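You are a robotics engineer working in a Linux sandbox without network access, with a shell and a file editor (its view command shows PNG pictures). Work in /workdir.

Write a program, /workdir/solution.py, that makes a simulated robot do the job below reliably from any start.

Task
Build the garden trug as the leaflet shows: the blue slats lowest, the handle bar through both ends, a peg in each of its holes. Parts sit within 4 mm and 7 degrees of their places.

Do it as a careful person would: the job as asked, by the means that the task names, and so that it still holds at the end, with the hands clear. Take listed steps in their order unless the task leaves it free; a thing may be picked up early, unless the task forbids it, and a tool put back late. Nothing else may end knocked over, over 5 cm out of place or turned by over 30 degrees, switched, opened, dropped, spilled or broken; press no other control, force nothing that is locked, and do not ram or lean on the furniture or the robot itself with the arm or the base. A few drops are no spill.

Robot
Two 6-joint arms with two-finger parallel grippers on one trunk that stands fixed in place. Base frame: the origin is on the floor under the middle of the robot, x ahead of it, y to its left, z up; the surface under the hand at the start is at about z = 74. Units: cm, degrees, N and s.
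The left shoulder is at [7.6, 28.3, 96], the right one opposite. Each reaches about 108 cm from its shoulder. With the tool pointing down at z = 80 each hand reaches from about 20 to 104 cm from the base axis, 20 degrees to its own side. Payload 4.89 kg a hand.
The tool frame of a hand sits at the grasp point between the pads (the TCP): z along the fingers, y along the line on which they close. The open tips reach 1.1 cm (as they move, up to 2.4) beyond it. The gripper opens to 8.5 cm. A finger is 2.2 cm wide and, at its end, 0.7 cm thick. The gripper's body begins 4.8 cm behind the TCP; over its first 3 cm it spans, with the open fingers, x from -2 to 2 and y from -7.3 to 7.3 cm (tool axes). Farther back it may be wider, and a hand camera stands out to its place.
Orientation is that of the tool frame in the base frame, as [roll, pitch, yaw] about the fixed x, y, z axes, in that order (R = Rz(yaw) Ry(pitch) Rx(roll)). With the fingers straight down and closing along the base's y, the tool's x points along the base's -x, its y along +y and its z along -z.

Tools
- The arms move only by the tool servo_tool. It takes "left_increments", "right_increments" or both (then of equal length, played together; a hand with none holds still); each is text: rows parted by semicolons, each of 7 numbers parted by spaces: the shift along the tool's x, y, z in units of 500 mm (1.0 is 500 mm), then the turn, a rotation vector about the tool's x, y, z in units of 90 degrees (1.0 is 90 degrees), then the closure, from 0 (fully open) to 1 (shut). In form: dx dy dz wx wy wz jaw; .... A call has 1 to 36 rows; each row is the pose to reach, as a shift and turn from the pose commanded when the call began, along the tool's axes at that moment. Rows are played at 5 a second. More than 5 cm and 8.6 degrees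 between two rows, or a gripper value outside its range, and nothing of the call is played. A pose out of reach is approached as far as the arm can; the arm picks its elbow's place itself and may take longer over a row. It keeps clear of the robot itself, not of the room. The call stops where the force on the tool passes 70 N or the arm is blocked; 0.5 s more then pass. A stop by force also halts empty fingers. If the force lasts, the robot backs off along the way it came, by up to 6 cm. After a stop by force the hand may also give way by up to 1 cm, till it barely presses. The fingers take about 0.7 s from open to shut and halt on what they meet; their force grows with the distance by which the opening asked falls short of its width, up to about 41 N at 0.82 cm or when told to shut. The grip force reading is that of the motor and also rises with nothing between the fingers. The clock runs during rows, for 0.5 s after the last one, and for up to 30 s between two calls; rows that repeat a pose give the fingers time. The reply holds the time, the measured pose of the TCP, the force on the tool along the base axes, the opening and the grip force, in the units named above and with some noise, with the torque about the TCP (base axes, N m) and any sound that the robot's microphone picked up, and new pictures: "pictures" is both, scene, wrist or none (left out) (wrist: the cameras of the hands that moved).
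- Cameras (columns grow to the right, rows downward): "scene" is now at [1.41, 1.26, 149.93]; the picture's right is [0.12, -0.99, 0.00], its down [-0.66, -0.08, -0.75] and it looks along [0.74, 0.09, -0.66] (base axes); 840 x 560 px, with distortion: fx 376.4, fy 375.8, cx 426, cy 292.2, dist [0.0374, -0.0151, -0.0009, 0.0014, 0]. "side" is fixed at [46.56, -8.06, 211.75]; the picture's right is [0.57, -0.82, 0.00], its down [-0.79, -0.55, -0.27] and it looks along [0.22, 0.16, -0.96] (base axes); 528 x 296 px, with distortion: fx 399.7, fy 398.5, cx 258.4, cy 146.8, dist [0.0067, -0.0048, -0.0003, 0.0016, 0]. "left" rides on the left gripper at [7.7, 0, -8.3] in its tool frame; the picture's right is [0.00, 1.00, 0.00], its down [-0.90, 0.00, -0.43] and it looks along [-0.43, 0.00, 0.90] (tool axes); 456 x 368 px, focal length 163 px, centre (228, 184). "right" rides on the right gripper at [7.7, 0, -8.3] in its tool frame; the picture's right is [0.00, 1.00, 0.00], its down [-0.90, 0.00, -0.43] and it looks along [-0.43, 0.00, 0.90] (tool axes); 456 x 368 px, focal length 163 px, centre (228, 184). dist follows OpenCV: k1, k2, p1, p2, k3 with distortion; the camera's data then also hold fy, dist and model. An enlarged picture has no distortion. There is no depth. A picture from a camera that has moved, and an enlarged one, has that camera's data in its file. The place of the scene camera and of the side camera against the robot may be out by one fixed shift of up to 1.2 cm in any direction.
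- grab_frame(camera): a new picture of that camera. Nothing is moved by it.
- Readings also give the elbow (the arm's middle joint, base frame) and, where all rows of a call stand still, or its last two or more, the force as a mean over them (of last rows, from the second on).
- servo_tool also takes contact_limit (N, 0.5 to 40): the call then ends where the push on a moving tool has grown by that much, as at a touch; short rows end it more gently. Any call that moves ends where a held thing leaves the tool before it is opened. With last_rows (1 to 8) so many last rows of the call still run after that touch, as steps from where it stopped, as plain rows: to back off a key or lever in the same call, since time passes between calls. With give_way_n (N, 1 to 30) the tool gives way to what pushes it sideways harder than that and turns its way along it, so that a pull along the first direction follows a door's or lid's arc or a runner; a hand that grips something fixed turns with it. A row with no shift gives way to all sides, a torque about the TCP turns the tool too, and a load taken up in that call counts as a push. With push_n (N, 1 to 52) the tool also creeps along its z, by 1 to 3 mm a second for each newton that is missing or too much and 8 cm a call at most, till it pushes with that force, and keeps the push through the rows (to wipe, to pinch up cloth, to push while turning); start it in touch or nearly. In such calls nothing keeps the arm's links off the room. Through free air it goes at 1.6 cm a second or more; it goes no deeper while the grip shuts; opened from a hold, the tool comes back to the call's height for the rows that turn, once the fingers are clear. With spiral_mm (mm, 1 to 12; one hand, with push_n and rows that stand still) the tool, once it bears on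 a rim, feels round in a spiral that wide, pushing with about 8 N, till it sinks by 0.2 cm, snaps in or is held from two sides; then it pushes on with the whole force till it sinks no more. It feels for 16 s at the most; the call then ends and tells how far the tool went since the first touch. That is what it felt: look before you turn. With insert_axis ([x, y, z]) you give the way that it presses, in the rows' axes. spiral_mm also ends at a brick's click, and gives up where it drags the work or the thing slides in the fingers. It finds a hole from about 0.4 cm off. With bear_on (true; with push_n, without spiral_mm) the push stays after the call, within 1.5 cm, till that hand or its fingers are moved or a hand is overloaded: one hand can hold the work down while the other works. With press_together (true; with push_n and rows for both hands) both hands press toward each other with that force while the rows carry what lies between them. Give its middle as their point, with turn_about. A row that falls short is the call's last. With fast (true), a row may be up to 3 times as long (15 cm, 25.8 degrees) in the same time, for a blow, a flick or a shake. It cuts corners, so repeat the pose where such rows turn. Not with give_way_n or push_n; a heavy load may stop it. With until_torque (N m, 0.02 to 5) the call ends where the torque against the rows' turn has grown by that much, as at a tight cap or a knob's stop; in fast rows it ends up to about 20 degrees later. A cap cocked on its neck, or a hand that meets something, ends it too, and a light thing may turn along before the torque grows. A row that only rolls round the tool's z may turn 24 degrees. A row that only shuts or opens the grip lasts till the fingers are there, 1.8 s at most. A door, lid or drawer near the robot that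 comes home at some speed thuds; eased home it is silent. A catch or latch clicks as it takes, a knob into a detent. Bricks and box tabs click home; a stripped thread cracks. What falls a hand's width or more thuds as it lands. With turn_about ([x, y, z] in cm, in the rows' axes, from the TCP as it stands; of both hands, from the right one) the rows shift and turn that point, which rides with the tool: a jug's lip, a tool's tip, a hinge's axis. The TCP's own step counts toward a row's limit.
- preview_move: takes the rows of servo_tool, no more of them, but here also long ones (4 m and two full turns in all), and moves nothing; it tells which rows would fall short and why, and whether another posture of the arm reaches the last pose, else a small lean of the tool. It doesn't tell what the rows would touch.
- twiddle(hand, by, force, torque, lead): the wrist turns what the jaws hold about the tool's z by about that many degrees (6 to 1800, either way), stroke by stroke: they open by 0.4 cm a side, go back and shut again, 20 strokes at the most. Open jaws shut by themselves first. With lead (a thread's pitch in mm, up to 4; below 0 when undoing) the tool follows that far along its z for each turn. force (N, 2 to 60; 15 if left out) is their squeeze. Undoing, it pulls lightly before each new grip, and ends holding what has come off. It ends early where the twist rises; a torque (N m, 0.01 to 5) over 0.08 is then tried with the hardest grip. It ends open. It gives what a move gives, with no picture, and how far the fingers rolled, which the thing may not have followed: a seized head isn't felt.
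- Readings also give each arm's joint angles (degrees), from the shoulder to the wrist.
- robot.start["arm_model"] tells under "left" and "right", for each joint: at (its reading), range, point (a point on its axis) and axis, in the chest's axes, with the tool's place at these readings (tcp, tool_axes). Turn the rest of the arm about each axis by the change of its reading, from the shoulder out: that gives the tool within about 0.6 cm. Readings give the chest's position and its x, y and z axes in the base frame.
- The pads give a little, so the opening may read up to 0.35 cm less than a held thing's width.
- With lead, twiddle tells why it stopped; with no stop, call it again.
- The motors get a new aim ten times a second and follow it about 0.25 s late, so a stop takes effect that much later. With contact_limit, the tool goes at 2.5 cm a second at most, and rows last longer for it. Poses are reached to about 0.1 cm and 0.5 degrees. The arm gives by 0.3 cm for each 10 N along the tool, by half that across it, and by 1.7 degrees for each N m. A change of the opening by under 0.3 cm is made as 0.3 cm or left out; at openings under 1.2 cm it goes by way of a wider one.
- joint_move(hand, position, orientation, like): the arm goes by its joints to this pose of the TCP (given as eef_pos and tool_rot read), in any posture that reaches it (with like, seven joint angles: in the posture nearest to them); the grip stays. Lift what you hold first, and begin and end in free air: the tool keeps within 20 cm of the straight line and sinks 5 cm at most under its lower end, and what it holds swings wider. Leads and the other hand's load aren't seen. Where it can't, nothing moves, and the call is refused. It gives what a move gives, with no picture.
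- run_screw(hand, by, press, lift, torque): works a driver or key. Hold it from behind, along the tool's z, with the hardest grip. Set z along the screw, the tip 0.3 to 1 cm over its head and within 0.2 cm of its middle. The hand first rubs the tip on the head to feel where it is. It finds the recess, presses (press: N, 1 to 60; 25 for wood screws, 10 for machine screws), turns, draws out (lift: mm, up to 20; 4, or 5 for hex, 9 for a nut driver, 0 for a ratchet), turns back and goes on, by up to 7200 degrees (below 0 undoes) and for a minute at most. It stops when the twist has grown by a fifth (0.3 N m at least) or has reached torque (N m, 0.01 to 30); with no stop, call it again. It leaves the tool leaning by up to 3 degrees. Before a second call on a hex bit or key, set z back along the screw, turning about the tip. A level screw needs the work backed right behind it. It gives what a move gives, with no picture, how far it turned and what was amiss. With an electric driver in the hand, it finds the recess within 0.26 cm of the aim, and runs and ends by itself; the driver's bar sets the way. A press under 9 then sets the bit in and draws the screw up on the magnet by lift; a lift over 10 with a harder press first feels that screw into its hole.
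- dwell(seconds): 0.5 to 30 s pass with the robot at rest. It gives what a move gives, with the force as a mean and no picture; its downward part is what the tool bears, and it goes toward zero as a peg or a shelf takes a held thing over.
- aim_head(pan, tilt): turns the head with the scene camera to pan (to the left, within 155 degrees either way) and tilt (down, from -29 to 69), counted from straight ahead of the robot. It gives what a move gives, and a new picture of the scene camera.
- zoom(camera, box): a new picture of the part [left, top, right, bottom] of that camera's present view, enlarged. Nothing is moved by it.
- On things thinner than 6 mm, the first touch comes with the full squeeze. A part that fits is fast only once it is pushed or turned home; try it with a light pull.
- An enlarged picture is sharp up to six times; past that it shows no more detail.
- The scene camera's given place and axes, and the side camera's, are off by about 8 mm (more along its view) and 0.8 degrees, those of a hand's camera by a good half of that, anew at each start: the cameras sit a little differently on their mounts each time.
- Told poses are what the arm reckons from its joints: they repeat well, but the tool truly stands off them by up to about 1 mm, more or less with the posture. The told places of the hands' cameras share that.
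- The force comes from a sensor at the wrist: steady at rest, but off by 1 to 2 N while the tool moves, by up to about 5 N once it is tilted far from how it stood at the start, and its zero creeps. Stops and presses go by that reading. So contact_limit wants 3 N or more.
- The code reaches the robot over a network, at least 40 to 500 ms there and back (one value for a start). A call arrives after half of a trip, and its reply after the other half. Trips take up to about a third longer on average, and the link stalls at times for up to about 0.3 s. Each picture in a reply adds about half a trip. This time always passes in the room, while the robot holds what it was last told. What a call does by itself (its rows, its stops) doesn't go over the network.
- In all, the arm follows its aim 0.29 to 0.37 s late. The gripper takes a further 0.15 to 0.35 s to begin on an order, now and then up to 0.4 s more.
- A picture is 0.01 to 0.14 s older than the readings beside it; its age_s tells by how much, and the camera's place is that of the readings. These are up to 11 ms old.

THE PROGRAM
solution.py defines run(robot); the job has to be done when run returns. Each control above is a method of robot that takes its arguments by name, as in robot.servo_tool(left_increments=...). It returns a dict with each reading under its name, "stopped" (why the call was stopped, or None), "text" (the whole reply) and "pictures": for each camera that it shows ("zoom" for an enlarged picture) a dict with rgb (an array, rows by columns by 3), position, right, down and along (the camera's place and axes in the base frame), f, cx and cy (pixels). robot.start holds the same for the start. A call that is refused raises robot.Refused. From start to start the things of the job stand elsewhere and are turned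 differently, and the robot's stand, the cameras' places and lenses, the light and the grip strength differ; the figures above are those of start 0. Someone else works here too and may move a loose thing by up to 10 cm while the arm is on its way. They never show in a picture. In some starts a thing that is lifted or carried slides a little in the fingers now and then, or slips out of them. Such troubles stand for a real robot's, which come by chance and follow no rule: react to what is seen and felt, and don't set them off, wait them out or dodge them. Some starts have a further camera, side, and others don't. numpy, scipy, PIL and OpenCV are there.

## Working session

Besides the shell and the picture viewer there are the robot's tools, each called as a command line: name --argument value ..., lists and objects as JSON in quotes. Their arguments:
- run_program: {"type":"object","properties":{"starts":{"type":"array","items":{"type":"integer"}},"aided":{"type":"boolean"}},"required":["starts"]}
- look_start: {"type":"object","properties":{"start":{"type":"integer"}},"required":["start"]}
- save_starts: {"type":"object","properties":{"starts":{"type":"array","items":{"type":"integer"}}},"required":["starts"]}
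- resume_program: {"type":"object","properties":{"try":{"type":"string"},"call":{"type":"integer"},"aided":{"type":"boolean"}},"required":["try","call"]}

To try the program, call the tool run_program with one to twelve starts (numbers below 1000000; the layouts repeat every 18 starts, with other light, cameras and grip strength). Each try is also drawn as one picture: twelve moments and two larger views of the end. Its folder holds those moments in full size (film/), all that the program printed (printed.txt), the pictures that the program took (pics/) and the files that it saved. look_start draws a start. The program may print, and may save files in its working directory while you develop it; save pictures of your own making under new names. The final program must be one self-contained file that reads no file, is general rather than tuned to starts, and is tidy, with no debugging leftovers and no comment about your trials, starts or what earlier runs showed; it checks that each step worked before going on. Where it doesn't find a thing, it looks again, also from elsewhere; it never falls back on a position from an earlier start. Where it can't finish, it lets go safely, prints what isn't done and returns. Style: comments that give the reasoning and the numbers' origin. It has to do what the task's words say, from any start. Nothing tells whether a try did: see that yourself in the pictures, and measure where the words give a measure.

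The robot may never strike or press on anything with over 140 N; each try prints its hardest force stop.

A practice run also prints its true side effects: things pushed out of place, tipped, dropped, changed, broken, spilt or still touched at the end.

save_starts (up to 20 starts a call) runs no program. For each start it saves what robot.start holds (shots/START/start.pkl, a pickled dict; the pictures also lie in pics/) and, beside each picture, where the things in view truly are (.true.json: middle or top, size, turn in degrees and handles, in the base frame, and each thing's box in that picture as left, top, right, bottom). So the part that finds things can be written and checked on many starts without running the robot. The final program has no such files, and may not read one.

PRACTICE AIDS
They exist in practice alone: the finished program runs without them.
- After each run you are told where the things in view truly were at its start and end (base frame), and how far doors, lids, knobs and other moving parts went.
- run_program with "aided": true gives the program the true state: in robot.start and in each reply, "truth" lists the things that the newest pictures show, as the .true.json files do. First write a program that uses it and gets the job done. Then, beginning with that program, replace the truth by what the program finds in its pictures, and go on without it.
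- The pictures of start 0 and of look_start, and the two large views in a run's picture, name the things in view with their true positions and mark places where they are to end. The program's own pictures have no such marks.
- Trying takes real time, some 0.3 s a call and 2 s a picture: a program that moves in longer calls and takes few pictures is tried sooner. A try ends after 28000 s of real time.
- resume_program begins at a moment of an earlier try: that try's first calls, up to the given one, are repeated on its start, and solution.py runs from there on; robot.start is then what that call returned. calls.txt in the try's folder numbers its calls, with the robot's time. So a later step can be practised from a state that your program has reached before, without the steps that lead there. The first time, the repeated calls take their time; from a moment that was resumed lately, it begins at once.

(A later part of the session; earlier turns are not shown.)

run_program --starts '[0,1,2,3,4,5,6,7,8,10,12,13]'

```text
start 0: the program ran to its end; ended at 670 s after 303 calls; force stops 0; side effects: none; picture: runs/033_start0/film.png
truly, at the start (base frame, cm): trug frame middle [80.7, 17.1, 83.0], turned -92.0 degrees; side slat middle [79.6, 47.5, 76.5], turned -90.0 degrees; side slat middle [79.6, -7.5, 76.5], turned -90.0 degrees; side slat middle [84.4, 47.5, 76.5], turned -90.0 degrees; side slat middle [84.4, -7.5, 76.5], turned -90.0 degrees; handle bar middle [70.3, 17.7, 75.0], turned -90.0 degrees; locking peg middle [87.6, -3.5, 76.5], turned -131.0 degrees; locking peg middle [90.6, 8.0, 76.5], turned 162.0 degrees
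truly, at the end (base frame, cm): trug frame middle [80.7, 17.0, 83.0], turned -92.0 degrees; side slat middle [85.4, 16.8, 77.1], turned 88.0 degrees; side slat middle [76.0, 17.3, 77.1], turned 88.0 degrees; side slat middle [85.4, 16.9, 80.9], turned 88.0 degrees; side slat middle [76.0, 17.2, 80.9], turned 88.0 degrees; handle bar middle [80.8, 17.0, 88.9], turned 88.0 degrees; locking peg middle [81.1, 30.1, 89.6], turned 136.0 degrees; locking peg middle [80.3, 4.0, 89.6], turned -29.0 degrees
[153] >>> no forced drop

start 1: the program ran to its end; ended at 1062 s after 439 calls; force stops 0; side effects: none; picture: runs/033_start1/film.png
truly, at the start (base frame, cm): trug frame middle [86.0, 20.8, 83.0], turned -112.0 degrees; side slat middle [84.6, 47.5, 76.5], turned -90.0 degrees; side slat middle [84.6, -7.5, 76.5], turned -90.0 degrees; side slat middle [89.4, 47.5, 76.5], turned -90.0 degrees; side slat middle [89.4, -7.5, 76.5], turned -90.0 degrees; handle bar middle [65.8, 19.7, 75.0], turned -74.0 degrees; locking peg middle [95.0, -5.8, 76.5], turned -10.0 degrees; locking peg middle [66.4, -10.7, 76.5], turned 166.0 degrees
truly, at the end (base frame, cm): trug frame middle [86.0, 20.8, 83.0], turned -112.0 degrees; side slat middle [90.4, 19.0, 77.1], turned 68.0 degrees; side slat middle [81.6, 22.5, 77.1], turned -112.0 degrees; side slat middle [90.4, 19.0, 80.9], turned -112.0 degrees; side slat middle [81.7, 22.5, 80.9], turned 68.0 degrees; handle bar middle [86.0, 20.8, 88.9], turned -112.0 degrees; locking peg middle [81.1, 8.7, 89.6], turned 44.0 degrees; locking peg middle [90.9, 32.9, 89.6], turned -127.0 degrees
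[228] >>> forced drop 5 in peg [89.4 22.6 94. ]
[231] >>> Trouble: the peg slipped out of the left hand.
[249] >>> Trouble: no hand can get at the peg.
[272] >>> TAKE OUT True

start 2: the program ran to its end; ended at 705 s after 352 calls; force stops 0; side effects: none; picture: runs/033_start2/film.png
truly, at the start (base frame, cm): trug frame middle [72.5, 21.5, 83.0], turned -92.0 degrees; side slat middle [69.6, 47.5, 76.5], turned -90.0 degrees; side slat middle [69.6, -7.5, 76.5], turned -90.0 degrees; side slat middle [74.4, 47.5, 76.5], turned -90.0 degrees; side slat middle [74.4, -7.5, 76.5], turned -90.0 degrees; handle bar middle [58.9, 19.3, 75.0], turned -102.0 degrees; locking peg middle [63.3, 41.6, 76.5], turned 113.0 degrees; locking peg middle [85.4, -4.5, 76.5], turned 110.0 degrees; leaflet middle [94.6, 27.8, 87.3], turned -83.0 degrees
truly, at the end (base frame, cm): trug frame middle [72.4, 21.6, 83.0], turned -92.0 degrees; side slat middle [77.1, 21.5, 77.1], turned 89.0 degrees; side slat middle [67.7, 21.7, 77.1], turned -91.0 degrees; side slat middle [67.7, 21.6, 80.9], turned 88.0 degrees; side slat middle [77.1, 21.5, 80.9], turned -91.0 degrees; handle bar middle [72.5, 21.5, 88.9], turned -92.0 degrees; locking peg middle [72.8, 34.5, 89.6], turned -169.0 degrees; locking peg middle [72.1, 8.6, 89.6], turned -174.0 degrees
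[119] >>> Trouble: the plain slat slipped out of the left hand.
[147] >>> Trouble: the plain slat slipped out of the left hand.
[204] >>> no forced drop

start 3: the program ran to its end; ended at 1983 s after 599 calls; force stops 0; side effects: none; picture: runs/033_start3/film.png
truly, at the start (base frame, cm): trug frame middle [81.8, 5.7, 83.0], turned -75.0 degrees; side slat middle [84.6, 32.5, 76.5], turned -90.0 degrees; side slat middle [84.6, -22.5, 76.5], turned -90.0 degrees; side slat middle [89.4, 32.5, 76.5], turned -90.0 degrees; side slat middle [89.4, -22.5, 76.5], turned -90.0 degrees; handle bar middle [65.2, 10.7, 75.0], turned 94.0 degrees; locking peg middle [77.6, -29.2, 76.5], turned 84.0 degrees; locking peg middle [61.1, -9.9, 76.5], turned 16.0 degrees
truly, at the end (base frame, cm): trug frame middle [81.8, 5.7, 83.0], turned -75.0 degrees; side slat middle [86.4, 6.8, 77.1], turned -76.0 degrees; side slat middle [77.3, 4.5, 77.1], turned -75.0 degrees; side slat middle [81.8, 5.6, 77.1], turned 104.0 degrees; side slat middle [86.4, 6.8, 80.9], turned -75.0 degrees; handle bar middle [65.2, 10.7, 75.0], turned 94.0 degrees; locking peg middle [77.6, -29.2, 76.5], turned 84.0 degrees; locking peg middle [61.1, -9.9, 76.5], turned 16.0 degrees
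[116] >>> forced drop 2 in plain slat [81.8  5.7 89. ]
[119] >>> Trouble: the plain slat slipped out of the left hand.
[297] >>> Trouble: there is nothing to be seen that makes a plain slat on a blue one.
[357] >>> Trouble: there is nothing to be seen that makes a plain slat on a blue one.
[429] >>> Trouble: there is nothing to be seen that makes a plain slat on a blue one.
[505] >>> Trouble: the plain slat is not where it was.
[599] >>> Trouble: there is nothing to be seen that makes a plain slat on a blue one.
[599] >>> Not done: a plain slat on a blue one.
[599] >>> Not done: the bar through both ends.
[599] >>> Not done: a peg in the bar.
[599] >>> Not done: a peg in the bar.

start 4: the program ran to its end; ended at 801 s after 349 calls; force stops 0; side effects: none; picture: runs/033_start4/film.png
truly, at the start (base frame, cm): trug frame middle [73.1, 17.5, 83.0], turned -93.0 degrees; side slat middle [74.6, 47.5, 76.5], turned -90.0 degrees; side slat middle [74.6, -7.5, 76.5], turned -90.0 degrees; side slat middle [79.4, 47.5, 76.5], turned -90.0 degrees; side slat middle [79.4, -7.5, 76.5], turned -90.0 degrees; handle bar middle [56.6, -0.9, 75.0], turned 68.0 degrees; locking peg middle [83.6, 33.2, 76.5], turned 52.0 degrees; locking peg middle [85.1, 3.0, 76.5], turned 136.0 degrees
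truly, at the end (base frame, cm): trug frame middle [73.0, 17.5, 83.0], turned -92.0 degrees; side slat middle [77.7, 17.4, 77.1], turned 88.0 degrees; side slat middle [68.3, 17.7, 77.1], turned -93.0 degrees; side slat middle [77.7, 17.4, 80.9], turned 88.0 degrees; side slat middle [68.3, 17.7, 80.9], turned -92.0 degrees; handle bar middle [73.0, 17.5, 88.9], turned -92.0 degrees; locking peg middle [73.6, 30.6, 89.6], turned 160.0 degrees; locking peg middle [72.4, 4.6, 89.6], turned -151.0 degrees
[172] >>> no forced drop
[208] >>> Trouble: the bar slipped out of the left hand.

start 5: the program ran to its end; ended at 1729 s after 493 calls; force stops 0; side effects: none; picture: runs/033_start5/film.png
truly, at the start (base frame, cm): trug frame middle [78.7, 16.1, 83.0], turned -87.0 degrees; side slat middle [74.6, 42.5, 76.5], turned -90.0 degrees; side slat middle [74.6, -12.5, 76.5], turned -90.0 degrees; side slat middle [79.4, 42.5, 76.5], turned -90.0 degrees; side slat middle [79.4, -12.5, 76.5], turned -90.0 degrees; handle bar middle [54.9, 21.4, 75.0], turned 88.0 degrees; locking peg middle [83.0, -4.7, 76.5], turned 93.0 degrees; locking peg middle [64.2, 8.3, 76.5], turned -134.0 degrees
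truly, at the end (base frame, cm): trug frame middle [78.7, 16.0, 83.0], turned -87.0 degrees; side slat middle [83.3, 16.3, 77.1], turned 93.0 degrees; side slat middle [74.0, 15.7, 77.1], turned -87.0 degrees; side slat middle [83.3, 16.2, 80.9], turned 93.0 degrees; side slat middle [77.2, 15.9, 77.1], turned 94.0 degrees; handle bar middle [54.9, 21.4, 75.0], turned 88.0 degrees; locking peg middle [83.0, -4.7, 76.5], turned 93.0 degrees; locking peg middle [64.2, 8.3, 76.5], turned -134.0 degrees
[ 84] >>> Trouble: the blue slat slipped out of the left hand.
[175] >>> forced drop 3 in plain slat [77.2 15.8 89. ]
[178] >>> Trouble: the plain slat slipped out of the right hand.
[268] >>> Trouble: there is nothing to be seen that makes a plain slat on a blue one.
[343] >>> Trouble: there is nothing to be seen that makes a plain slat on a blue one.
[418] >>> Trouble: there is nothing to be seen that makes a plain slat on a blue one.
[493] >>> Trouble: there is nothing to be seen that makes a plain slat on a blue one.
[493] >>> Not done: a plain slat on a blue one.
[493] >>> Not done: the bar through both ends.
[493] >>> Not done: a peg in the bar.
[493] >>> Not done: a peg in the bar.

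start 6: the program ran to its end; ended at 863 s after 334 calls; force stops 0; side effects: none; picture: runs/033_start6/film.png
truly, at the start (base frame, cm): trug frame middle [79.1, 22.0, 83.0], turned -90.0 degrees; side slat middle [79.6, 47.5, 76.5], turned -90.0 degrees; side slat middle [79.6, -7.5, 76.5], turned -90.0 degrees; side slat middle [84.4, 47.5, 76.5], turned -90.0 degrees; side slat middle [84.4, -7.5, 76.5], turned -90.0 degrees; handle bar middle [66.3, 24.9, 75.0], turned -102.0 degrees; locking peg middle [91.5, -6.9, 76.5], turned -28.0 degrees; locking peg middle [89.6, 5.6, 76.5], turned 142.0 degrees
truly, at the end (base frame, cm): trug frame middle [79.1, 22.0, 83.0], turned -89.0 degrees; side slat middle [83.8, 22.1, 77.1], turned 91.0 degrees; side slat middle [74.4, 21.9, 77.1], turned 91.0 degrees; side slat middle [83.8, 22.1, 80.9], turned 90.0 degrees; side slat middle [74.4, 22.0, 80.9], turned -90.0 degrees; handle bar middle [79.0, 22.0, 88.9], turned -90.0 degrees; locking peg middle [79.2, 9.1, 89.6], turned 47.0 degrees; locking peg middle [79.0, 35.0, 89.6], turned 12.0 degrees
[157] >>> forced drop 3 behind plain slat [87.6 24.6 88. ]
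[160] >>> Trouble: the plain slat slipped out of the left hand.

start 7: the program ran to its end; ended at 1984 s after 572 calls; force stops 0; side effects: none; picture: runs/033_start7/film.png
truly, at the start (base frame, cm): trug frame middle [74.0, 12.6, 83.0], turned -93.0 degrees; side slat middle [74.6, 37.5, 76.5], turned -90.0 degrees; side slat middle [74.6, -17.5, 76.5], turned -90.0 degrees; side slat middle [79.4, 37.5, 76.5], turned -90.0 degrees; side slat middle [79.4, -17.5, 76.5], turned -90.0 degrees; handle bar middle [60.8, 19.8, 75.0], turned -104.0 degrees; locking peg middle [83.1, 1.3, 76.5], turned 67.0 degrees; locking peg middle [60.7, -2.2, 76.5], turned -81.0 degrees
truly, at the end (base frame, cm): trug frame middle [74.0, 12.6, 83.0], turned -93.0 degrees; side slat middle [78.6, 12.3, 77.1], turned 87.0 degrees; side slat middle [69.2, 12.8, 77.1], turned -93.0 degrees; side slat middle [78.6, 12.4, 80.9], turned 87.0 degrees; side slat middle [73.1, 12.6, 77.1], turned -93.0 degrees; handle bar middle [60.8, 19.8, 75.0], turned -104.0 degrees; locking peg middle [83.1, 1.3, 76.5], turned 67.0 degrees; locking peg middle [60.7, -2.2, 76.5], turned -81.0 degrees
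[155] >>> forced drop 3 in plain slat [73.1 12.6 89. ]
[158] >>> Trouble: the plain slat slipped out of the right hand.
[214] >>> Trouble: the plain slat is not where it was.
[296] >>> Trouble: there is nothing to be seen that makes a plain slat on a blue one.
[366] >>> Trouble: there is nothing to be seen that makes a plain slat on a blue one.
[408] >>> Trouble: the plain slat is not where it was.
[502] >>> Trouble: there is nothing to be seen that makes a plain slat on a blue one.
[572] >>> Trouble: there is nothing to be seen that makes a plain slat on a blue one.
[572] >>> Not done: a plain slat on a blue one.
[572] >>> Not done: the bar through both ends.
[572] >>> Not done: a peg in the bar.
[572] >>> Not done: a peg in the bar.

start 8: the program ran to its end; ended at 2223 s after 667 calls; force stops 0; side effects: none; picture: runs/033_start8/film.png
truly, at the start (base frame, cm): trug frame middle [75.9, 13.6, 83.0], turned -107.0 degrees; side slat middle [74.6, 42.5, 76.5], turned -90.0 degrees; side slat middle [74.6, -12.5, 76.5], turned -90.0 degrees; side slat middle [79.4, 42.5, 76.5], turned -90.0 degrees; side slat middle [79.4, -12.5, 76.5], turned -90.0 degrees; handle bar middle [59.3, 34.9, 75.0], turned 79.0 degrees; locking peg middle [62.7, -2.8, 76.5], turned 147.0 degrees; locking peg middle [58.7, 12.3, 76.5], turned -87.0 degrees
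truly, at the end (base frame, cm): trug frame middle [75.9, 13.6, 83.0], turned -107.0 degrees; side slat middle [80.3, 12.3, 77.1], turned -107.0 degrees; side slat middle [71.3, 15.0, 77.1], turned 73.0 degrees; side slat middle [80.3, 12.3, 80.9], turned -107.0 degrees; side slat middle [75.2, 13.9, 77.1], turned -107.0 degrees; handle bar middle [59.3, 34.9, 75.0], turned 79.0 degrees; locking peg middle [62.7, -2.8, 76.5], turned 147.0 degrees; locking peg middle [58.7, 12.3, 76.5], turned -87.0 degrees
[149] >>> forced drop 3 in plain slat [75.2 13.9 89. ]
[152] >>> Trouble: the plain slat slipped out of the right hand.
[241] >>> Trouble: the plain slat is not where it was.
[343] >>> Trouble: the plain slat is not where it was.
[436] >>> Trouble: there is nothing to be seen that makes a plain slat on a blue one.
[516] >>> Trouble: there is nothing to be seen that makes a plain slat on a blue one.
[585] >>> Trouble: there is nothing to be seen that makes a plain slat on a blue one.
[667] >>> Trouble: there is nothing to be seen that makes a plain slat on a blue one.
[667] >>> Not done: a plain slat on a blue one.
[667] >>> Not done: the bar through both ends.
[667] >>> Not done: a peg in the bar.
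[667] >>> Not done: a peg in the bar.

start 10: the program ran to its end; ended at 1245 s after 535 calls; force stops 0; side effects: none; picture: runs/033_start10/film.png
truly, at the start (base frame, cm): trug frame middle [82.0, 9.3, 83.0], turned 96.0 degrees; side slat middle [79.6, 37.5, 76.5], turned -90.0 degrees; side slat middle [79.6, -17.5, 76.5], turned -90.0 degrees; side slat middle [84.4, 37.5, 76.5], turned -90.0 degrees; side slat middle [84.4, -17.5, 76.5], turned -90.0 degrees; handle bar middle [62.1, 5.8, 75.0], turned -61.0 degrees; locking peg middle [64.2, -15.2, 76.5], turned 6.0 degrees; locking peg middle [93.7, -17.1, 76.5], turned -36.0 degrees
truly, at the end (base frame, cm): trug frame middle [82.0, 9.3, 83.0], turned 96.0 degrees; side slat middle [86.6, 9.8, 77.1], turned -84.0 degrees; side slat middle [77.3, 8.9, 77.1], turned 96.0 degrees; side slat middle [86.7, 9.7, 80.9], turned 96.0 degrees; side slat middle [77.3, 8.8, 80.9], turned -84.0 degrees; handle bar middle [82.0, 9.3, 88.9], turned -84.0 degrees; locking peg middle [80.6, 22.1, 89.6], turned -69.0 degrees; locking peg middle [83.4, -3.6, 89.6], turned 131.0 degrees
[261] >>> forced drop 6 in peg [85.2  3.8 94. ]
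[264] >>> Trouble: the peg slipped out of the right hand.
[280] >>> Trouble: no hand can get at the peg.
[302] >>> TAKE OUT True
[333] >>> TAKE OUT True
[399] >>> Trouble: the bar slipped out of the left hand.

start 12: the program ran to its end; ended at 1241 s after 456 calls; force stops 0; side effects: none; picture: runs/033_start12/film.png
truly, at the start (base frame, cm): trug frame middle [74.0, 20.0, 83.0], turned -90.0 degrees; side slat middle [74.6, 47.5, 76.5], turned -90.0 degrees; side slat middle [74.6, -7.5, 76.5], turned -90.0 degrees; side slat middle [79.4, 47.5, 76.5], turned -90.0 degrees; side slat middle [79.4, -7.5, 76.5], turned -90.0 degrees; handle bar middle [64.0, 20.6, 75.0], turned 86.0 degrees; locking peg middle [55.4, 12.1, 76.5], turned 72.0 degrees; locking peg middle [82.6, 12.1, 76.5], turned 145.0 degrees
truly, at the end (base frame, cm): trug frame middle [74.7, 17.1, 83.0], turned -90.0 degrees; side slat middle [79.4, 17.2, 77.1], turned 90.0 degrees; side slat middle [70.1, 17.0, 77.1], turned -89.0 degrees; side slat middle [79.5, 17.2, 80.9], turned 90.0 degrees; side slat middle [70.0, 17.0, 80.9], turned -90.0 degrees; handle bar middle [74.7, 17.0, 88.9], turned 90.0 degrees; locking peg middle [74.7, 4.0, 89.6], turned 153.0 degrees; locking peg middle [74.6, 30.0, 89.6], turned -135.0 degrees
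[ 26] >>> Trouble: the cameras do not agree on where the frame stands.
[239] >>> forced drop 5 in peg [72.3 22.4 94. ]
[242] >>> Trouble: the peg slipped out of the left hand.
[269] >>> Trouble: no hand can get at the peg.
[291] >>> TAKE OUT True

start 13: the program ran to its end; ended at 596 s after 286 calls; force stops 0; side effects: none; picture: runs/033_start13/film.png
truly, at the start (base frame, cm): trug frame middle [83.3, 21.3, 83.0], turned -92.0 degrees; side slat middle [84.6, 47.5, 76.5], turned -90.0 degrees; side slat middle [84.6, -7.5, 76.5], turned -90.0 degrees; side slat middle [89.4, 47.5, 76.5], turned -90.0 degrees; side slat middle [89.4, -7.5, 76.5], turned -90.0 degrees; handle bar middle [72.6, 25.5, 75.0], turned -89.0 degrees; locking peg middle [95.1, 20.5, 76.5], turned 56.0 degrees; locking peg middle [99.3, -11.9, 76.5], turned -94.0 degrees
truly, at the end (base frame, cm): trug frame middle [83.3, 21.3, 83.0], turned -92.0 degrees; side slat middle [87.9, 21.2, 77.1], turned 88.0 degrees; side slat middle [78.6, 21.4, 77.1], turned 88.0 degrees; side slat middle [87.9, 21.2, 80.9], turned 88.0 degrees; side slat middle [78.6, 21.5, 80.9], turned -92.0 degrees; handle bar middle [83.2, 21.3, 88.9], turned -92.0 degrees; locking peg middle [83.6, 34.2, 89.6], turned -8.0 degrees; locking peg middle [82.8, 8.3, 89.6], turned -18.0 degrees
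[258] >>> no forced drop
```

```bash
cd /workdir; for s in 3 5 7 8; do echo == $s; ls runs/033_start$s | grep rec.pkl | tr '\n' ' '; echo; grep -E "RECOG|>>>|plan plain|lack| confirm.*plain|confirm.jpg plain" runs/033_start$s/log.txt | awk '/forced/{f=1} f' | head -24 | cut -c1-170; done; sed -n 1,316p src/c_vision.py
```

```text
== 3
d0137_rec.pkl d0149_rec.pkl d0160_rec.pkl d0171_rec.pkl d0183_rec.pkl d0195_rec.pkl d0251_rec.pkl d0262_rec.pkl d0273_rec.pkl d0285_rec.pkl d0297_rec.pkl d0311_rec.pkl d0322_rec.pkl d0333_rec.pkl d0345_rec.pkl d0357_rec.pkl d0371_rec.pkl d0382_rec.pkl d0393_rec.pkl d0405_rec.pkl d0417_rec.pkl d0429_rec.pkl d0443_rec.pkl d0454_rec.pkl 
[116   315s] >>> forced drop 2 in plain slat [81.8  5.7 89. ]
[119   321s] >>> Trouble: the plain slat slipped out of the left hand.
[137   380s] RECOGNISE plain slat [81.78  5.66] False o031_recognise.jpg cpu 8.3
[149   432s] RECOGNISE plain slat [90.85  5.67] False o033_recognise.jpg cpu 8.6
[160   478s] RECOGNISE plain slat [ 86.85 -22.33] False o035_recognise.jpg cpu 4.4
[171   512s] RECOGNISE plain slat [86.85 33.67] False o037_recognise.jpg cpu 2.3
[183   554s] RECOGNISE plain slat [65.85 -8.33] False o039_recognise.jpg cpu 4.9
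[195   601s] RECOGNISE plain slat [65.85 23.67] False o041_recognise.jpg cpu 7.5
[195   601s] plan plain slat [ 89.31 -22.44  76.58] -> [86.4   6.84 80.97] 14.15 right fit [-8.41  0.    2.14] rpy[180.  10. 180.] INDIRECT cpu 3.9
[200   622s]  fit o042_confirm.jpg plain slat 0.97 d0.11 [ 89.4  -22.48  76.58] rpy[-0.   0.  89.9]
[200   622s]  fit o043_confirm.jpg plain slat 0.97 d0.11 [ 89.4  -22.48  76.58] rpy[-0.   0.  89.9]
[235   702s]  fit o046_confirm.jpg plain slat 0.98 d0.10 [86.39  6.85 80.94] rpy[ -0.4   0.1 -75.4]
[235   702s]  fit o047_confirm.jpg plain slat 0.98 d0.10 [86.4   6.85 80.94] rpy[ -0.    0.1 -75.4]
[251   754s] RECOGNISE plain slat [90.89  5.64] False o049_recognise.jpg cpu 2.7
[262   794s] RECOGNISE plain slat [ 86.89 -22.36] False o051_recognise.jpg cpu 6.9
[273   831s] RECOGNISE plain slat [86.89 33.64] False o053_recognise.jpg cpu 1.8
[285   871s] RECOGNISE plain slat [65.89 -8.36] False o055_recognise.jpg cpu 4.1
[297   918s] RECOGNISE plain slat [65.89 23.64] False o057_recognise.jpg cpu 8.1
[297   918s] >>> Trouble: there is nothing to be seen that makes a plain slat on a blue one.
[311   963s] RECOGNISE plain slat [90.87  5.65] False o059_recognise.jpg cpu 2.7
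[322  1003s] RECOGNISE plain slat [ 86.87 -22.35] False o061_recognise.jpg cpu 7.4
[333  1041s] RECOGNISE plain slat [86.87 33.65] False o063_recognise.jpg cpu 1.7
[345  1082s] RECOGNISE plain slat [65.87 -8.35] False o065_recognise.jpg cpu 4.0
[357  1129s] RECOGNISE plain slat [65.87 23.65] False o067_recognise.jpg cpu 8.0
== 5
d0099_rec.pkl d0196_rec.pkl d0207_rec.pkl d0220_rec.pkl d0231_rec.pkl d0244_rec.pkl d0256_rec.pkl d0268_rec.pkl d0282_rec.pkl d0295_rec.pkl d0306_rec.pkl d0319_rec.pkl d0331_rec.pkl d0343_rec.pkl d0357_rec.pkl d0370_rec.pkl d0381_rec.pkl d0394_rec.pkl d0406_rec.pkl d0418_rec.pkl d0432_rec.pkl d0445_rec.pkl d0456_rec.pkl d0469_rec.pkl 
[175   491s] >>> forced drop 3 in plain slat [77.2 15.8 89. ]
[178   498s] >>> Trouble: the plain slat slipped out of the right hand.
[196   564s] RECOGNISE plain slat [77.2  15.84] False o045_recognise.jpg cpu 9.4
[207   611s] RECOGNISE plain slat [87.71 15.95] False o047_recognise.jpg cpu 1.1
[220   660s] RECOGNISE plain slat [ 83.71 -12.05] [80.42 16.05 75.69] rpy[89.9 -0.  92.1] o049_recognise.jpg cpu 6.9
[231   698s] RECOGNISE plain slat [80.42 16.05] False o051_recognise.jpg cpu 0.8
[244   749s] RECOGNISE plain slat [83.71 43.95] False o053_recognise.jpg cpu 3.7
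[256   796s] RECOGNISE plain slat [62.71  1.95] False o055_recognise.jpg cpu 4.9
[268   846s] RECOGNISE plain slat [62.71 33.95] False o057_recognise.jpg cpu 5.5
[268   846s] >>> Trouble: there is nothing to be seen that makes a plain slat on a blue one.
[282   892s] RECOGNISE plain slat [87.72 15.96] False o059_recognise.jpg cpu 1.1
[295   946s] RECOGNISE plain slat [ 83.72 -12.04] [80.2  16.05 75.69] rpy[89.9 -0.  93.8] o061_recognise.jpg cpu 5.3
[306   984s] RECOGNISE plain slat [80.2  16.05] False o063_recognise.jpg cpu 8.0
[319  1042s] RECOGNISE plain slat [83.72 43.96] False o065_recognise.jpg cpu 1.9
[331  1089s] RECOGNISE plain slat [62.72  1.96] False o067_recognise.jpg cpu 6.0
[343  1141s] RECOGNISE plain slat [62.72 33.96] False o069_recognise.jpg cpu 8.7
[343  1141s] >>> Trouble: there is nothing to be seen that makes a plain slat on a blue one.
[357  1189s] RECOGNISE plain slat [87.72 15.96] False o071_recognise.jpg cpu 1.0
[370  1242s] RECOGNISE plain slat [ 83.72 -12.04] [80.21 16.05 75.68] rpy[89.9 -0.  93.8] o073_recognise.jpg cpu 5.9
[381  1281s] RECOGNISE plain slat [80.21 16.05] False o075_recognise.jpg cpu 7.3
[394  1338s] RECOGNISE plain slat [83.72 43.96] False o077_recognise.jpg cpu 1.9
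[406  1384s] RECOGNISE plain slat [62.72  1.96] False o079_recognise.jpg cpu 3.7
[418  1433s] RECOGNISE plain slat [62.72 33.96] False o081_recognise.jpg cpu 8.6
[418  1433s] >>> Trouble: there is nothing to be seen that makes a plain slat on a blue one.
== 7
d0044_rec.pkl d0175_rec.pkl d0186_rec.pkl d0198_rec.pkl d0209_rec.pkl d0229_rec.pkl d0240_rec.pkl d0252_rec.pkl d0263_rec.pkl d0274_rec.pkl d0285_rec.pkl d0296_rec.pkl d0310_rec.pkl d0322_rec.pkl d0333_rec.pkl d0344_rec.pkl d0355_rec.pkl d0366_rec.pkl d0380_rec.pkl d0392_rec.pkl d0403_rec.pkl d0424_rec.pkl d0435_rec.pkl d0446_rec.pkl 
[155   426s] >>> forced drop 3 in plain slat [73.1 12.6 89. ]
[158   433s] >>> Trouble: the plain slat slipped out of the right hand.
[175   486s] RECOGNISE plain slat [73.1  12.56] False o035_recognise.jpg cpu 8.9
[186   527s] RECOGNISE plain slat [82.99 12.49] False o037_recognise.jpg cpu 8.7
[198   582s] RECOGNISE plain slat [ 78.99 -15.51] [74.68 12.46 75.67] rpy[90.   0.  85.9] o039_recognise.jpg cpu 5.5
[209   624s] RECOGNISE plain slat [74.68 12.46] [81.24 -9.32 89.16] rpy[ 70.7 -61.4 128.7] o042_recognise.jpg cpu 10.3
[209   624s] plan plain slat [81.24 -9.32 89.16] -> [69.3  12.75 80.93] 11.20 right pass [ 3.5  -1.89  0.  ] rpy[ 90.   0. 180.] INDIRECT cpu 0.6
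[214   645s]  fit o043_confirm.jpg plain slat 0.17 d0.04 [81.26 -9.32 89.16] rpy[-70.7  61.4 -51.2]
[214   645s]  fit o044_confirm.jpg plain slat 0.21 d0.26 [81.17 -9.45 89.18] rpy[-70.7  61.4 -50.3]
[214   645s] >>> Trouble: the plain slat is not where it was.
[229   692s]    lack wood 0.361 [69.66 12.74 81.3 ]
[229   692s] RECOGNISE plain slat [81.24 -9.32] False o046_recognise.jpg cpu 4.4
[240   729s] RECOGNISE plain slat [83.  12.5] False o048_recognise.jpg cpu 6.4
[252   782s] RECOGNISE plain slat [ 79.  -15.5] [74.67 12.46 75.67] rpy[90.  0. 86.] o050_recognise.jpg cpu 5.5
[263   825s] RECOGNISE plain slat [74.67 12.46] False o052_recognise.jpg cpu 9.4
[274   871s] RECOGNISE plain slat [79.  40.5] False o054_recognise.jpg cpu 2.1
[285   908s] RECOGNISE plain slat [58.  -1.5] False o056_recognise.jpg cpu 8.2
[296   953s] RECOGNISE plain slat [58.  30.5] False o058_recognise.jpg cpu 2.3
[296   953s] >>> Trouble: there is nothing to be seen that makes a plain slat on a blue one.
[310   990s] RECOGNISE plain slat [82.99 12.5 ] False o060_recognise.jpg cpu 5.7
[322  1042s] RECOGNISE plain slat [ 78.99 -15.5 ] [74.67 12.46 75.66] rpy[90.  0. 86.] o062_recognise.jpg cpu 6.3
[333  1086s] RECOGNISE plain slat [74.67 12.46] False o064_recognise.jpg cpu 8.8
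[344  1132s] RECOGNISE plain slat [78.99 40.5 ] False o066_recognise.jpg cpu 2.3
[355  1169s] RECOGNISE plain slat [57.99 -1.5 ] False o068_recognise.jpg cpu 5.3
== 8
d0168_rec.pkl d0179_rec.pkl d0190_rec.pkl d0203_rec.pkl d0214_rec.pkl d0225_rec.pkl d0236_rec.pkl d0257_rec.pkl d0270_rec.pkl d0281_rec.pkl d0292_rec.pkl d0305_rec.pkl d0316_rec.pkl d0327_rec.pkl d0338_rec.pkl d0359_rec.pkl d0370_rec.pkl d0381_rec.pkl d0392_rec.pkl d0403_rec.pkl d0414_rec.pkl d0425_rec.pkl d0436_rec.pkl d0450_rec.pkl 
[149   389s] >>> forced drop 3 in plain slat [75.2 13.9 89. ]
[152   396s] >>> Trouble: the plain slat slipped out of the right hand.
[168   446s] RECOGNISE plain slat [75.21 13.86] False o037_recognise.jpg cpu 8.1
[179   489s] RECOGNISE plain slat [84.88 13.65] False o039_recognise.jpg cpu 1.2
[190   526s] RECOGNISE plain slat [ 80.88 -14.35] [76.64 13.42 75.63] rpy[89.9 -0.  71.5] o041_recognise.jpg cpu 6.7
[203   579s] RECOGNISE plain slat [76.64 13.42] False o043_recognise.jpg cpu 7.7
[214   617s] RECOGNISE plain slat [80.88 41.65] False o045_recognise.jpg cpu 2.0
[225   649s] RECOGNISE plain slat [59.88 -0.35] [71.81 14.93 80.98] rpy[-6.9  0.5 72.5] o047_recognise.jpg cpu 6.4
[236   688s] RECOGNISE plain slat [71.81 14.93] [ 75.79 -16.19  74.44] rpy[90.   0.  88.4] o049_recognise.jpg cpu 4.0
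[236   688s] plan plain slat [ 75.79 -16.19  74.44] -> [71.37 15.02 80.87] 11.84 right pass [-7.   -1.89  0.  ] rpy[ 90.   0. 180.] INDIRECT cpu 0.1
[241   701s]  fit o050_confirm.jpg plain slat 0.19 d0.28 [ 75.82 -16.13  74.45] rpy[-90.   -0.   89.7]
[241   701s]  fit o051_confirm.jpg plain slat 0.17 d0.40 [ 75.88 -16.13  74.44] rpy[-90.  -0.  90.]
[241   701s] >>> Trouble: the plain slat is not where it was.
[257   752s] RECOGNISE plain slat [ 75.79 -16.19] [76.61 13.43 75.63] rpy[89.9 -0.  71.7] o053_recognise.jpg cpu 2.3
[270   802s] RECOGNISE plain slat [76.61 13.43] False o055_recognise.jpg cpu 8.4
[281   844s] RECOGNISE plain slat [84.88 13.65] False o057_recognise.jpg cpu 1.0
[292   883s] RECOGNISE plain slat [ 80.88 -14.35] [76.64 13.42 75.63] rpy[89.9 -0.  71.4] o059_recognise.jpg cpu 7.6
[305   938s] RECOGNISE plain slat [76.64 13.42] False o061_recognise.jpg cpu 7.1
[316   980s] RECOGNISE plain slat [80.88 41.65] False o063_recognise.jpg cpu 2.0
[327  1012s] RECOGNISE plain slat [59.88 -0.35] [71.7  14.97 81.11] rpy[-7.1 -0.1 73.1] o065_recognise.jpg cpu 5.6
[338  1054s] RECOGNISE plain slat [71.7  14.97] [ 76.06 -16.17  74.44] rpy[ 90.   -0.  -90.1] o067_recognise.jpg cpu 8.4
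[338  1054s] plan plain slat [ 76.06 -16.17  74.44] -> [71.37 15.02 80.87] 11.85 right pass [-7.   -1.89  0.  ] rpy[ 90.   0. 180.] INDIRECT cpu 0.1
[343  1070s]  fit o068_confirm.jpg plain slat 0.16 d0.27 [ 75.95 -16.12  74.45] rpy[-90.    0.   90.7]
[343  1070s]  fit o069_confirm.jpg plain slat 0.15 d0.28 [ 75.99 -16.11  74.45] rpy[-90.   0.  91.]


# --------------------------------------------------------------------------------------------
# Seeing
# --------------------------------------------------------------------------------------------

# The stretch of table that the arms can work on: x from, x to, y from, y to.
AREA = (42.0, 125.0, -50.0, 72.0)
# How far a pose may be off, as shifts and turns: for a thing that stands square on the table,
# and for one that may lie any way.
RESTING = (2.0, 2.0, 0.04, 0.05, 0.05, 10.0)
FREE = (1.0, 1.0, 1.0, 10.0, 10.0, 10.0)


class Camera:
    """What is learnt about a camera: how it sits on its mount, and how it renders the table."""

    def __init__(self, name):
        self.name, self.error, self.tint = name, np.eye(4), None


class Shot:
    """A camera at one place, with the parts of the robot that may stand in its way."""

    def __init__(self, camera, told, stances, own=()):
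        self.camera, self.told = camera, told
        self.solids = [*own, *(solid for stance in stances for solid in stance.hand)]
        # The caps of the joints stand out of the links' model by up to 1.5 cm.
        self.links = [(a, b, radius + 1.5) for stance in stances for a, b, radius in stance.links]
        self.error = np.eye(4)

    @property
    def pose(self):
        return self.told @ self.camera.error @ self.error

    def hides(self, points, things=()):
        eye, hidden = self.pose[:3, 3], np.zeros(len(points), bool)
        for thing in (*self.solids, *things):
            hidden |= thing.hides(points, eye)
        for a, b, radius in self.links:
            beads = np.linspace(a, b, int(norm(b - a) / 3) + 2)
            hidden |= line_distance(beads[:, None], points, eye).min(0) < radius
        return hidden


class View:
    """One picture, free of distortion."""

    def __init__(self, shot, picture):
        self.shot, self.picture = shot, picture
        # The told centre counts from a pixel's corner, array indices from its middle.
        self.f, self.centre = picture["f"], np.array([picture["cx"], picture["cy"]]) - 0.5
        self.size = np.array(picture["rgb"].shape[1::-1])
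        self.masks = None

    def rgb(self):
        return self.picture["rgb"].astype(np.float32)

    def project(self, points):
        local = put(inv(self.shot.pose), points)
        depth = local[..., 2]
        return self.centre + self.f * local[..., :2] / np.maximum(depth, 0.5)[..., None], depth

    def contains(self, pixels, depth, border=5):
        return (depth > 2) & ((pixels > border) & (pixels < self.size - 1 - border)).all(-1)

    def shows(self, points, things=()):
        return self.contains(*self.project(points)) & ~self.shot.hides(points, things)

    def on_plane(self, pixels, height):
        """Where the rays through the pixels meet a level plane (nan if they do not)."""
        T = self.shot.pose
        rays = np.c_[(pixels - self.centre) / self.f, np.ones(len(pixels))] @ T[:3, :3].T
        return T[:3, 3] + rays * ((height - T[2, 3]) / np.where(rays[:, 2] < -0.05, rays[:, 2],
                                                                np.nan))[:, None]

    def chroma(self):
        """Log ratios of red and of blue to green, which shading leaves alone, and the green."""
        red, green, blue = np.moveaxis(cv2.GaussianBlur(self.rgb, (0, 0), 0.8) + 3, 2, 0)
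        return np.log(red / green), np.log(blue / green), green

    def learn_tint(self, table):
        """Take the commonest colour of the work area as the table's."""
        pixels = np.mgrid[0:self.size[0]:4, 0:self.size[1]:4].reshape(2, -1).T
        points = self.on_plane(pixels, table)
        keep = in_area(points, 10)
        pixels = pixels[keep][~self.shot.hides(points[keep])]
        values = np.stack(self.chroma(), -1)[pixels[:, 1], pixels[:, 0]]
        # The green paint is less red than anything else that covers much of the picture.
        values = values[(values[:, 0] < np.percentile(values[:, 0], 65)) & (values[:, 2] > 40)]
        tint = np.median(values, axis=0)
        for _ in range(3):
            tint = np.median(values[norm(values[:, :2] - tint[:2]) < 0.1], axis=0)
        self.shot.camera.tint = tint

    def mask(self, colour):
        """Which pixels have that colour. Colours count from the table's: that takes out the
        camera's cast. The limits lie midway between the clusters that the materials form."""
        if self.masks is None:
            red, blue, light = self.chroma()
            tint = self.shot.camera.tint
            red, blue = red - tint[0], blue - tint[1]
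            table = np.hypot(red, blue) < 0.07
            light = light / (np.median(light[table]) if table.mean() > 0.1 else tint[2])
            masks = {"table": table & (light > 0.4), "red": red >= 0.6,
                     "wood": (red > 0.14) & (red < 0.6) & (red - blue > 0.12) & (light > 0.2),
                     "blue": (blue - red > 0.16) & (blue > 0.13) & (light > 0.25),
                     "white": (abs(red - blue) < 0.13) & (red + blue > 0.13) & (light > 1.05),
                     "glare": (red > 0.08) & (red < 0.6) & (light > 1.2)}
            masks["parts"] = masks["wood"] | masks["blue"] | masks["red"]
            self.masks = {name: m.astype(np.float32) for name, m in masks.items()}
            # The leaflet's drawings and whatever stands before it leave gaps in its white.
            for patch in cv2.findContours(masks["white"].astype(np.uint8), cv2.RETR_EXTERNAL,
                                          cv2.CHAIN_APPROX_SIMPLE)[0]:
                cv2.fillConvexPoly(self.masks["white"], cv2.convexHull(patch), 1.0)
        return self.masks[colour]

    def table_top(self, height):
        """The table as a slab: the hull of the largest patch of its colour."""
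        paint = cv2.morphologyEx(self.mask("table"), cv2.MORPH_OPEN, np.ones((3, 3)))
        paint = cv2.morphologyEx(paint, cv2.MORPH_CLOSE, np.ones((7, 7))).astype(np.uint8)
        patch = max(cv2.findContours(paint, cv2.RETR_EXTERNAL, cv2.CHAIN_APPROX_SIMPLE)[0],
                    key=cv2.contourArea)
        corners = self.on_plane(cv2.approxPolyDP(cv2.convexHull(patch), 4, True)[:, 0], height)
        corners[:, 2] = 0
        return Thing("table", Shape([np.vstack([corners, corners - 3 * UP])], step=10),
                     shift(z=height))

    def cover(self, things, robot=False):
        """Which pixels the things, and if asked the robot, take up."""
        image = np.zeros(self.size[::-1], np.uint8)
        blobs = [put(thing.pose, piece) for thing in (*things, *(self.shot.solids if robot else ()))
                 for piece in thing.shape.pieces]
        ball = unit(box((-1, 0, 1), (-1, 0, 1), (-1, 0, 1)))
        for a, b, radius in self.shot.links if robot else ():
            beads = np.linspace(a, b, 5)
            blobs += [np.vstack([p + radius * ball, q + radius * ball])
                      for p, q in zip(beads, beads[1:])]
        for blob in blobs:
            depth = self.project(blob)[1] - 1
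            if (ahead := depth > 0).any():
                # What reaches behind the camera is cut off 1 cm before it.
                share = (depth[ahead, None] / (depth[ahead, None] - depth[~ahead]))[..., None]
                cuts = blob[ahead, None] * (1 - share) + blob[~ahead] * share
                pixels = self.project(np.vstack([blob[ahead], *cuts]))[0]
                cv2.fillConvexPoly(image, cv2.convexHull(pixels.astype(np.int32)), 1)
        return cv2.dilate(image, np.ones((3, 3))) > 0

    def evidence(self, colour, known, table):
        """1 where the colour shows unexplained, -1 where it does not, and 0 where that tells
        nothing: something known may be in the way, or wall and floor are the background."""
        # The leaflet stands behind everything else.
        image = np.where(self.cover([t for t in known if t.shape is not LEAFLET]), 0.0, -1.0)
        same = self.cover([thing for thing in known if colour in (thing.shape.colour, "parts")])
        image[(self.mask(colour) > 0) & ~same] = 1.0
        if colour == "wood":
            # In full light, bare wood pales till it is as white as the leaflet.
            image[(self.mask("glare") > 0) & ~self.cover(known)] = 1.0
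        image[self.cover((), robot=True) & ((image < 0) | (colour == "blue"))] = 0.0
        if colour != "white":
            image[(image > 0) & ~self.cover([table])] = 0.0
        return soft(image)

    def read(self, image, points):
        """The values of a softened image at the points; 0 outside the picture."""
        pixels = np.clip(self.project(points)[0] + 1.5, 0, self.size + 1).astype(int)
        return image[pixels[..., 1], pixels[..., 0]]


def soft(image):
    """The image blurred by a pixel, within a border of zeros."""
    return np.pad(cv2.GaussianBlur(image.astype(np.float32), (0, 0), 1.0), 1)


def in_area(points, margin=0.0):
    return ((points[..., 0] > AREA[0] + margin) & (points[..., 0] < AREA[1] - margin)
            & (points[..., 1] > AREA[2] + margin) & (points[..., 1] < AREA[3] - margin))


class Search:
    """Finds a shape by its colour: inside its outline the colour shows, just outside it not."""

    def __init__(self, shape, views, known, table, above=-10.0):
        self.shape, self.views, self.known, self.table = shape, views, known, table
        self.evidence = [view.evidence(shape.colour, known, table) for view in views]
        # What is less than `above` over the table is left out: a rack may hide it.
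        self.lowest = table.pose[2, 3] + above

    def scores(self, poses):
        """From -1 to 1 for each of the poses, which have to be near one another."""
        total, weight = np.zeros(len(poses)), 1e-9
        centre = poses[len(poses) // 2]
        for view, evidence in zip(self.views, self.evidence):
            *flanks, weights = self.shape.flanks(put(inv(centre), view.shot.pose[:3, 3]))
            weights = weights * (put(centre, flanks[0])[:, 2] > self.lowest)
            if not weights.any():
                continue
            weights /= weights.sum()
            inner, outer = (view.read(evidence, flank @ poses[:, :3, :3].swapaxes(1, 2)
                                      + poses[:, None, :3, 3]) for flank in flanks)
            total += np.minimum(inner, (inner - outer) / 2) @ weights
            weight += max(view.contains(*view.project(put(centre, flanks[0]))) @ weights, 0.25)
        return total / weight

    def lack(self, T):
        """The share of the shape's outline at which nothing hides it, and yet what lies behind it
        shows: the table, or a known thing of another colour."""
        missing, shown, whole = 0.0, 0.0, 1e-9
        for view in self.views:
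            inner, _, weights = self.shape.flanks(put(inv(T), view.shot.pose[:3, 3]))
            points, colour = put(T, inner), view.mask(self.shape.colour)
            behind = np.maximum(view.mask("table"), view.mask("parts") * view.cover(self.known))
            whole += weights.sum()
            # A point counts only if it would also show with the poses 2.5 mm off.
            for nudge in 0.25 * np.vstack([np.eye(3), -np.eye(3)]):
                weights = weights * view.shows(points + nudge, self.known)
            missing += weights @ (view.read(soft(behind > colour), points) > 0.7)
            shown += weights.sum()
        return missing / max(shown, whole / 10)

    def clouds(self, spot, half=24.0, pitch=0.4):
        """The clouds of points round the spot that could belong to the shape, the largest
        first: its colour shows there from at least two places, and is missing from hardly any."""
        grid = np.mgrid[-half:half:pitch, -half:half:pitch, pitch / 2:WALL_TOP + 4:pitch]
        points = grid.reshape(3, -1).T + (*spot[:2], self.table.pose[2, 3])
        votes, leaflets = np.zeros(len(points)), [t for t in self.known if t.shape is LEAFLET]
        for view, evidence in zip(self.views, self.evidence):
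            # The leaflet's drawings have the colours of the parts.
            seen = view.read(np.minimum(evidence, 1 - soft(view.cover(leaflets))), points)
            votes += (seen > 0.3) - 3.0 * (seen < -0.3)
        solid = votes >= 2
        for thing in self.known:
            solid[solid] = thing.distance(points[solid]) > (1.5 if thing in leaflets else 0)
        labels = label(solid.reshape(grid.shape[1:]), np.ones((3, 3, 3)))[0].ravel()
        sizes = np.bincount(labels[solid], votes[solid], 1)
        clouds = [points[labels == k] for k in np.argsort(-sizes)[:3] if sizes[k] > 30]
        # Where a part lies across a thing of its own colour, only its two ends stand out.
        return clouds + [np.vstack(pair) for pair in itertools.combinations(clouds, 2)
                         if norm(np.ptp(np.vstack(pair), axis=0)) < 2.3 * self.shape.radius]

    def poses_in(self, cloud):
        """(score, pose) for the shape laid along a cloud of points, the best first."""
        middle = cloud.mean(0)
        axis = np.linalg.eigh(np.cov(cloud.T))[1][:, 2]
        if self.shape is PEG:
            level = [(np.cos(angle), np.sin(angle), 0) for angle in np.arange(8) * np.pi / 4]
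            starts = [shift(*middle) @ swing(UP, np.array(head)) @ shift(z=-0.8)
                      for head in (axis, -axis, UP, (1e-3, 0, -1), *level)]
            spread = (0.4, 0.4, 0.5, 12, 12, 0)
        else:
            # If a stretch of it is hidden, either end of the cloud may be an end of the part.
            low, high = np.percentile((cloud - middle) @ axis, (1, 99))
            slides = {round(low + self.shape.half[0]), round(high - self.shape.half[0])}
            along = shift(*middle) @ spanned(axis, np.cross(UP, axis) + 1e-6)
            starts = [along @ shift(slide) @ turn("x", roll)
                      for slide in slides for roll in range(0, 180, 30)]
            spread = (1.2, 0.5, 0.5, 10, 3, 3)
        return sorted((self.climb(start, spread, start) for start in starts),
                      key=lambda entry: -entry[0])

    def climb(self, start, spread, handle=None, rounds=6, count=160):
        """The best (score, pose) near start, by shrinking clouds of trials. The spread counts
        about the handle: if none is given, about the shape's middle along the base axes."""
        if handle is None:
            handle = shift(*put(start, self.shape.middle))
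        random, spread = np.random.default_rng(0), np.array(spread, float)

        def poses(sixes):
            moves = np.tile(np.eye(4), (len(sixes), 1, 1))
            moves[:, :3, :3] = Rotation.from_rotvec(sixes[:, 3:], degrees=True).as_matrix()
            moves[:, :3, 3] = sixes[:, :3]
            return handle @ moves @ inv(handle) @ start

        best = np.zeros(6)
        for _ in range(rounds):
            trials = best + random.normal(size=(count, 6)) * spread
            trials[count // 2] = best
            elite = trials[np.argsort(-self.scores(poses(trials)))[:max(6, count // 40)]]
            options = np.array([elite.mean(0), elite[0]])
            best = options[np.argmax(self.scores(poses(options)) + (0.02, 0))]
            spread = 0.35 * spread + 0.55 * elite.std(0)
        return self.scores(poses(best[None]))[0], poses(best[None])[0]

    def sweep(self, height, headings, area=AREA, keep=4):
        """The best few (score, pose) for the shape upright, with its origin at that height over
        the table, anywhere in the area."""
        pitch = self.shape.grain
        grid = np.mgrid[area[0]:area[1]:pitch, area[2]:area[3]:pitch].reshape(2, -1).T
        grid = np.c_[grid, np.zeros(len(grid))]
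        grid = grid[self.table.distance(grid + self.table.middle * UP) < -1]
        # The middle of the shape's first piece has to show its colour somewhere.
        rest, key = raised(self.table.pose, height), self.shape.pieces[0].mean(0)
        key[2] = max(key[2], self.lowest + 0.8 - rest[2, 3])
        grid[:, 2] = put(rest, key)[2]
        seen = np.array([view.read(evidence, grid)
                         for view, evidence in zip(self.views, self.evidence)])
        seeds = grid[(seen.max(0) > 0.3) & (seen.mean(0) > -0.2)]
        for leaflet in (thing for thing in self.known if thing.shape is LEAFLET):
            seeds = seeds[~leaflet.hides(seeds, self.views[0].shot.pose[:3, 3])]
        cells, found = np.floor(seeds[:, 0] / 25) * 100 + np.floor(seeds[:, 1] / 20), []
        for cell, yaw in itertools.product(np.unique(cells), headings):
            turned = turn("z", yaw) @ rest
            poses = np.tile(turned, (np.sum(cells == cell), 1, 1))
            poses[:, :2, 3] += (seeds[cells == cell] - put(turned, key))[:, :2]
            scores = self.scores(poses)
            found.append((scores.max(), poses[scores.argmax()]))
        found.sort(key=lambda entry: -entry[0])
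        picks = []
        for _, T in found:
            if len(picks) < keep and all(differ(self.shape, T, P) > 3 * pitch for P in picks):
                picks.append(T)
        turning = np.degrees(0.6 * pitch / self.shape.radius)
        climbed = [self.climb(T, (pitch, pitch, 0, 0, 0, turning), None, 4, 80) for T in picks]
        return sorted(climbed, key=lambda entry: -entry[0])
```

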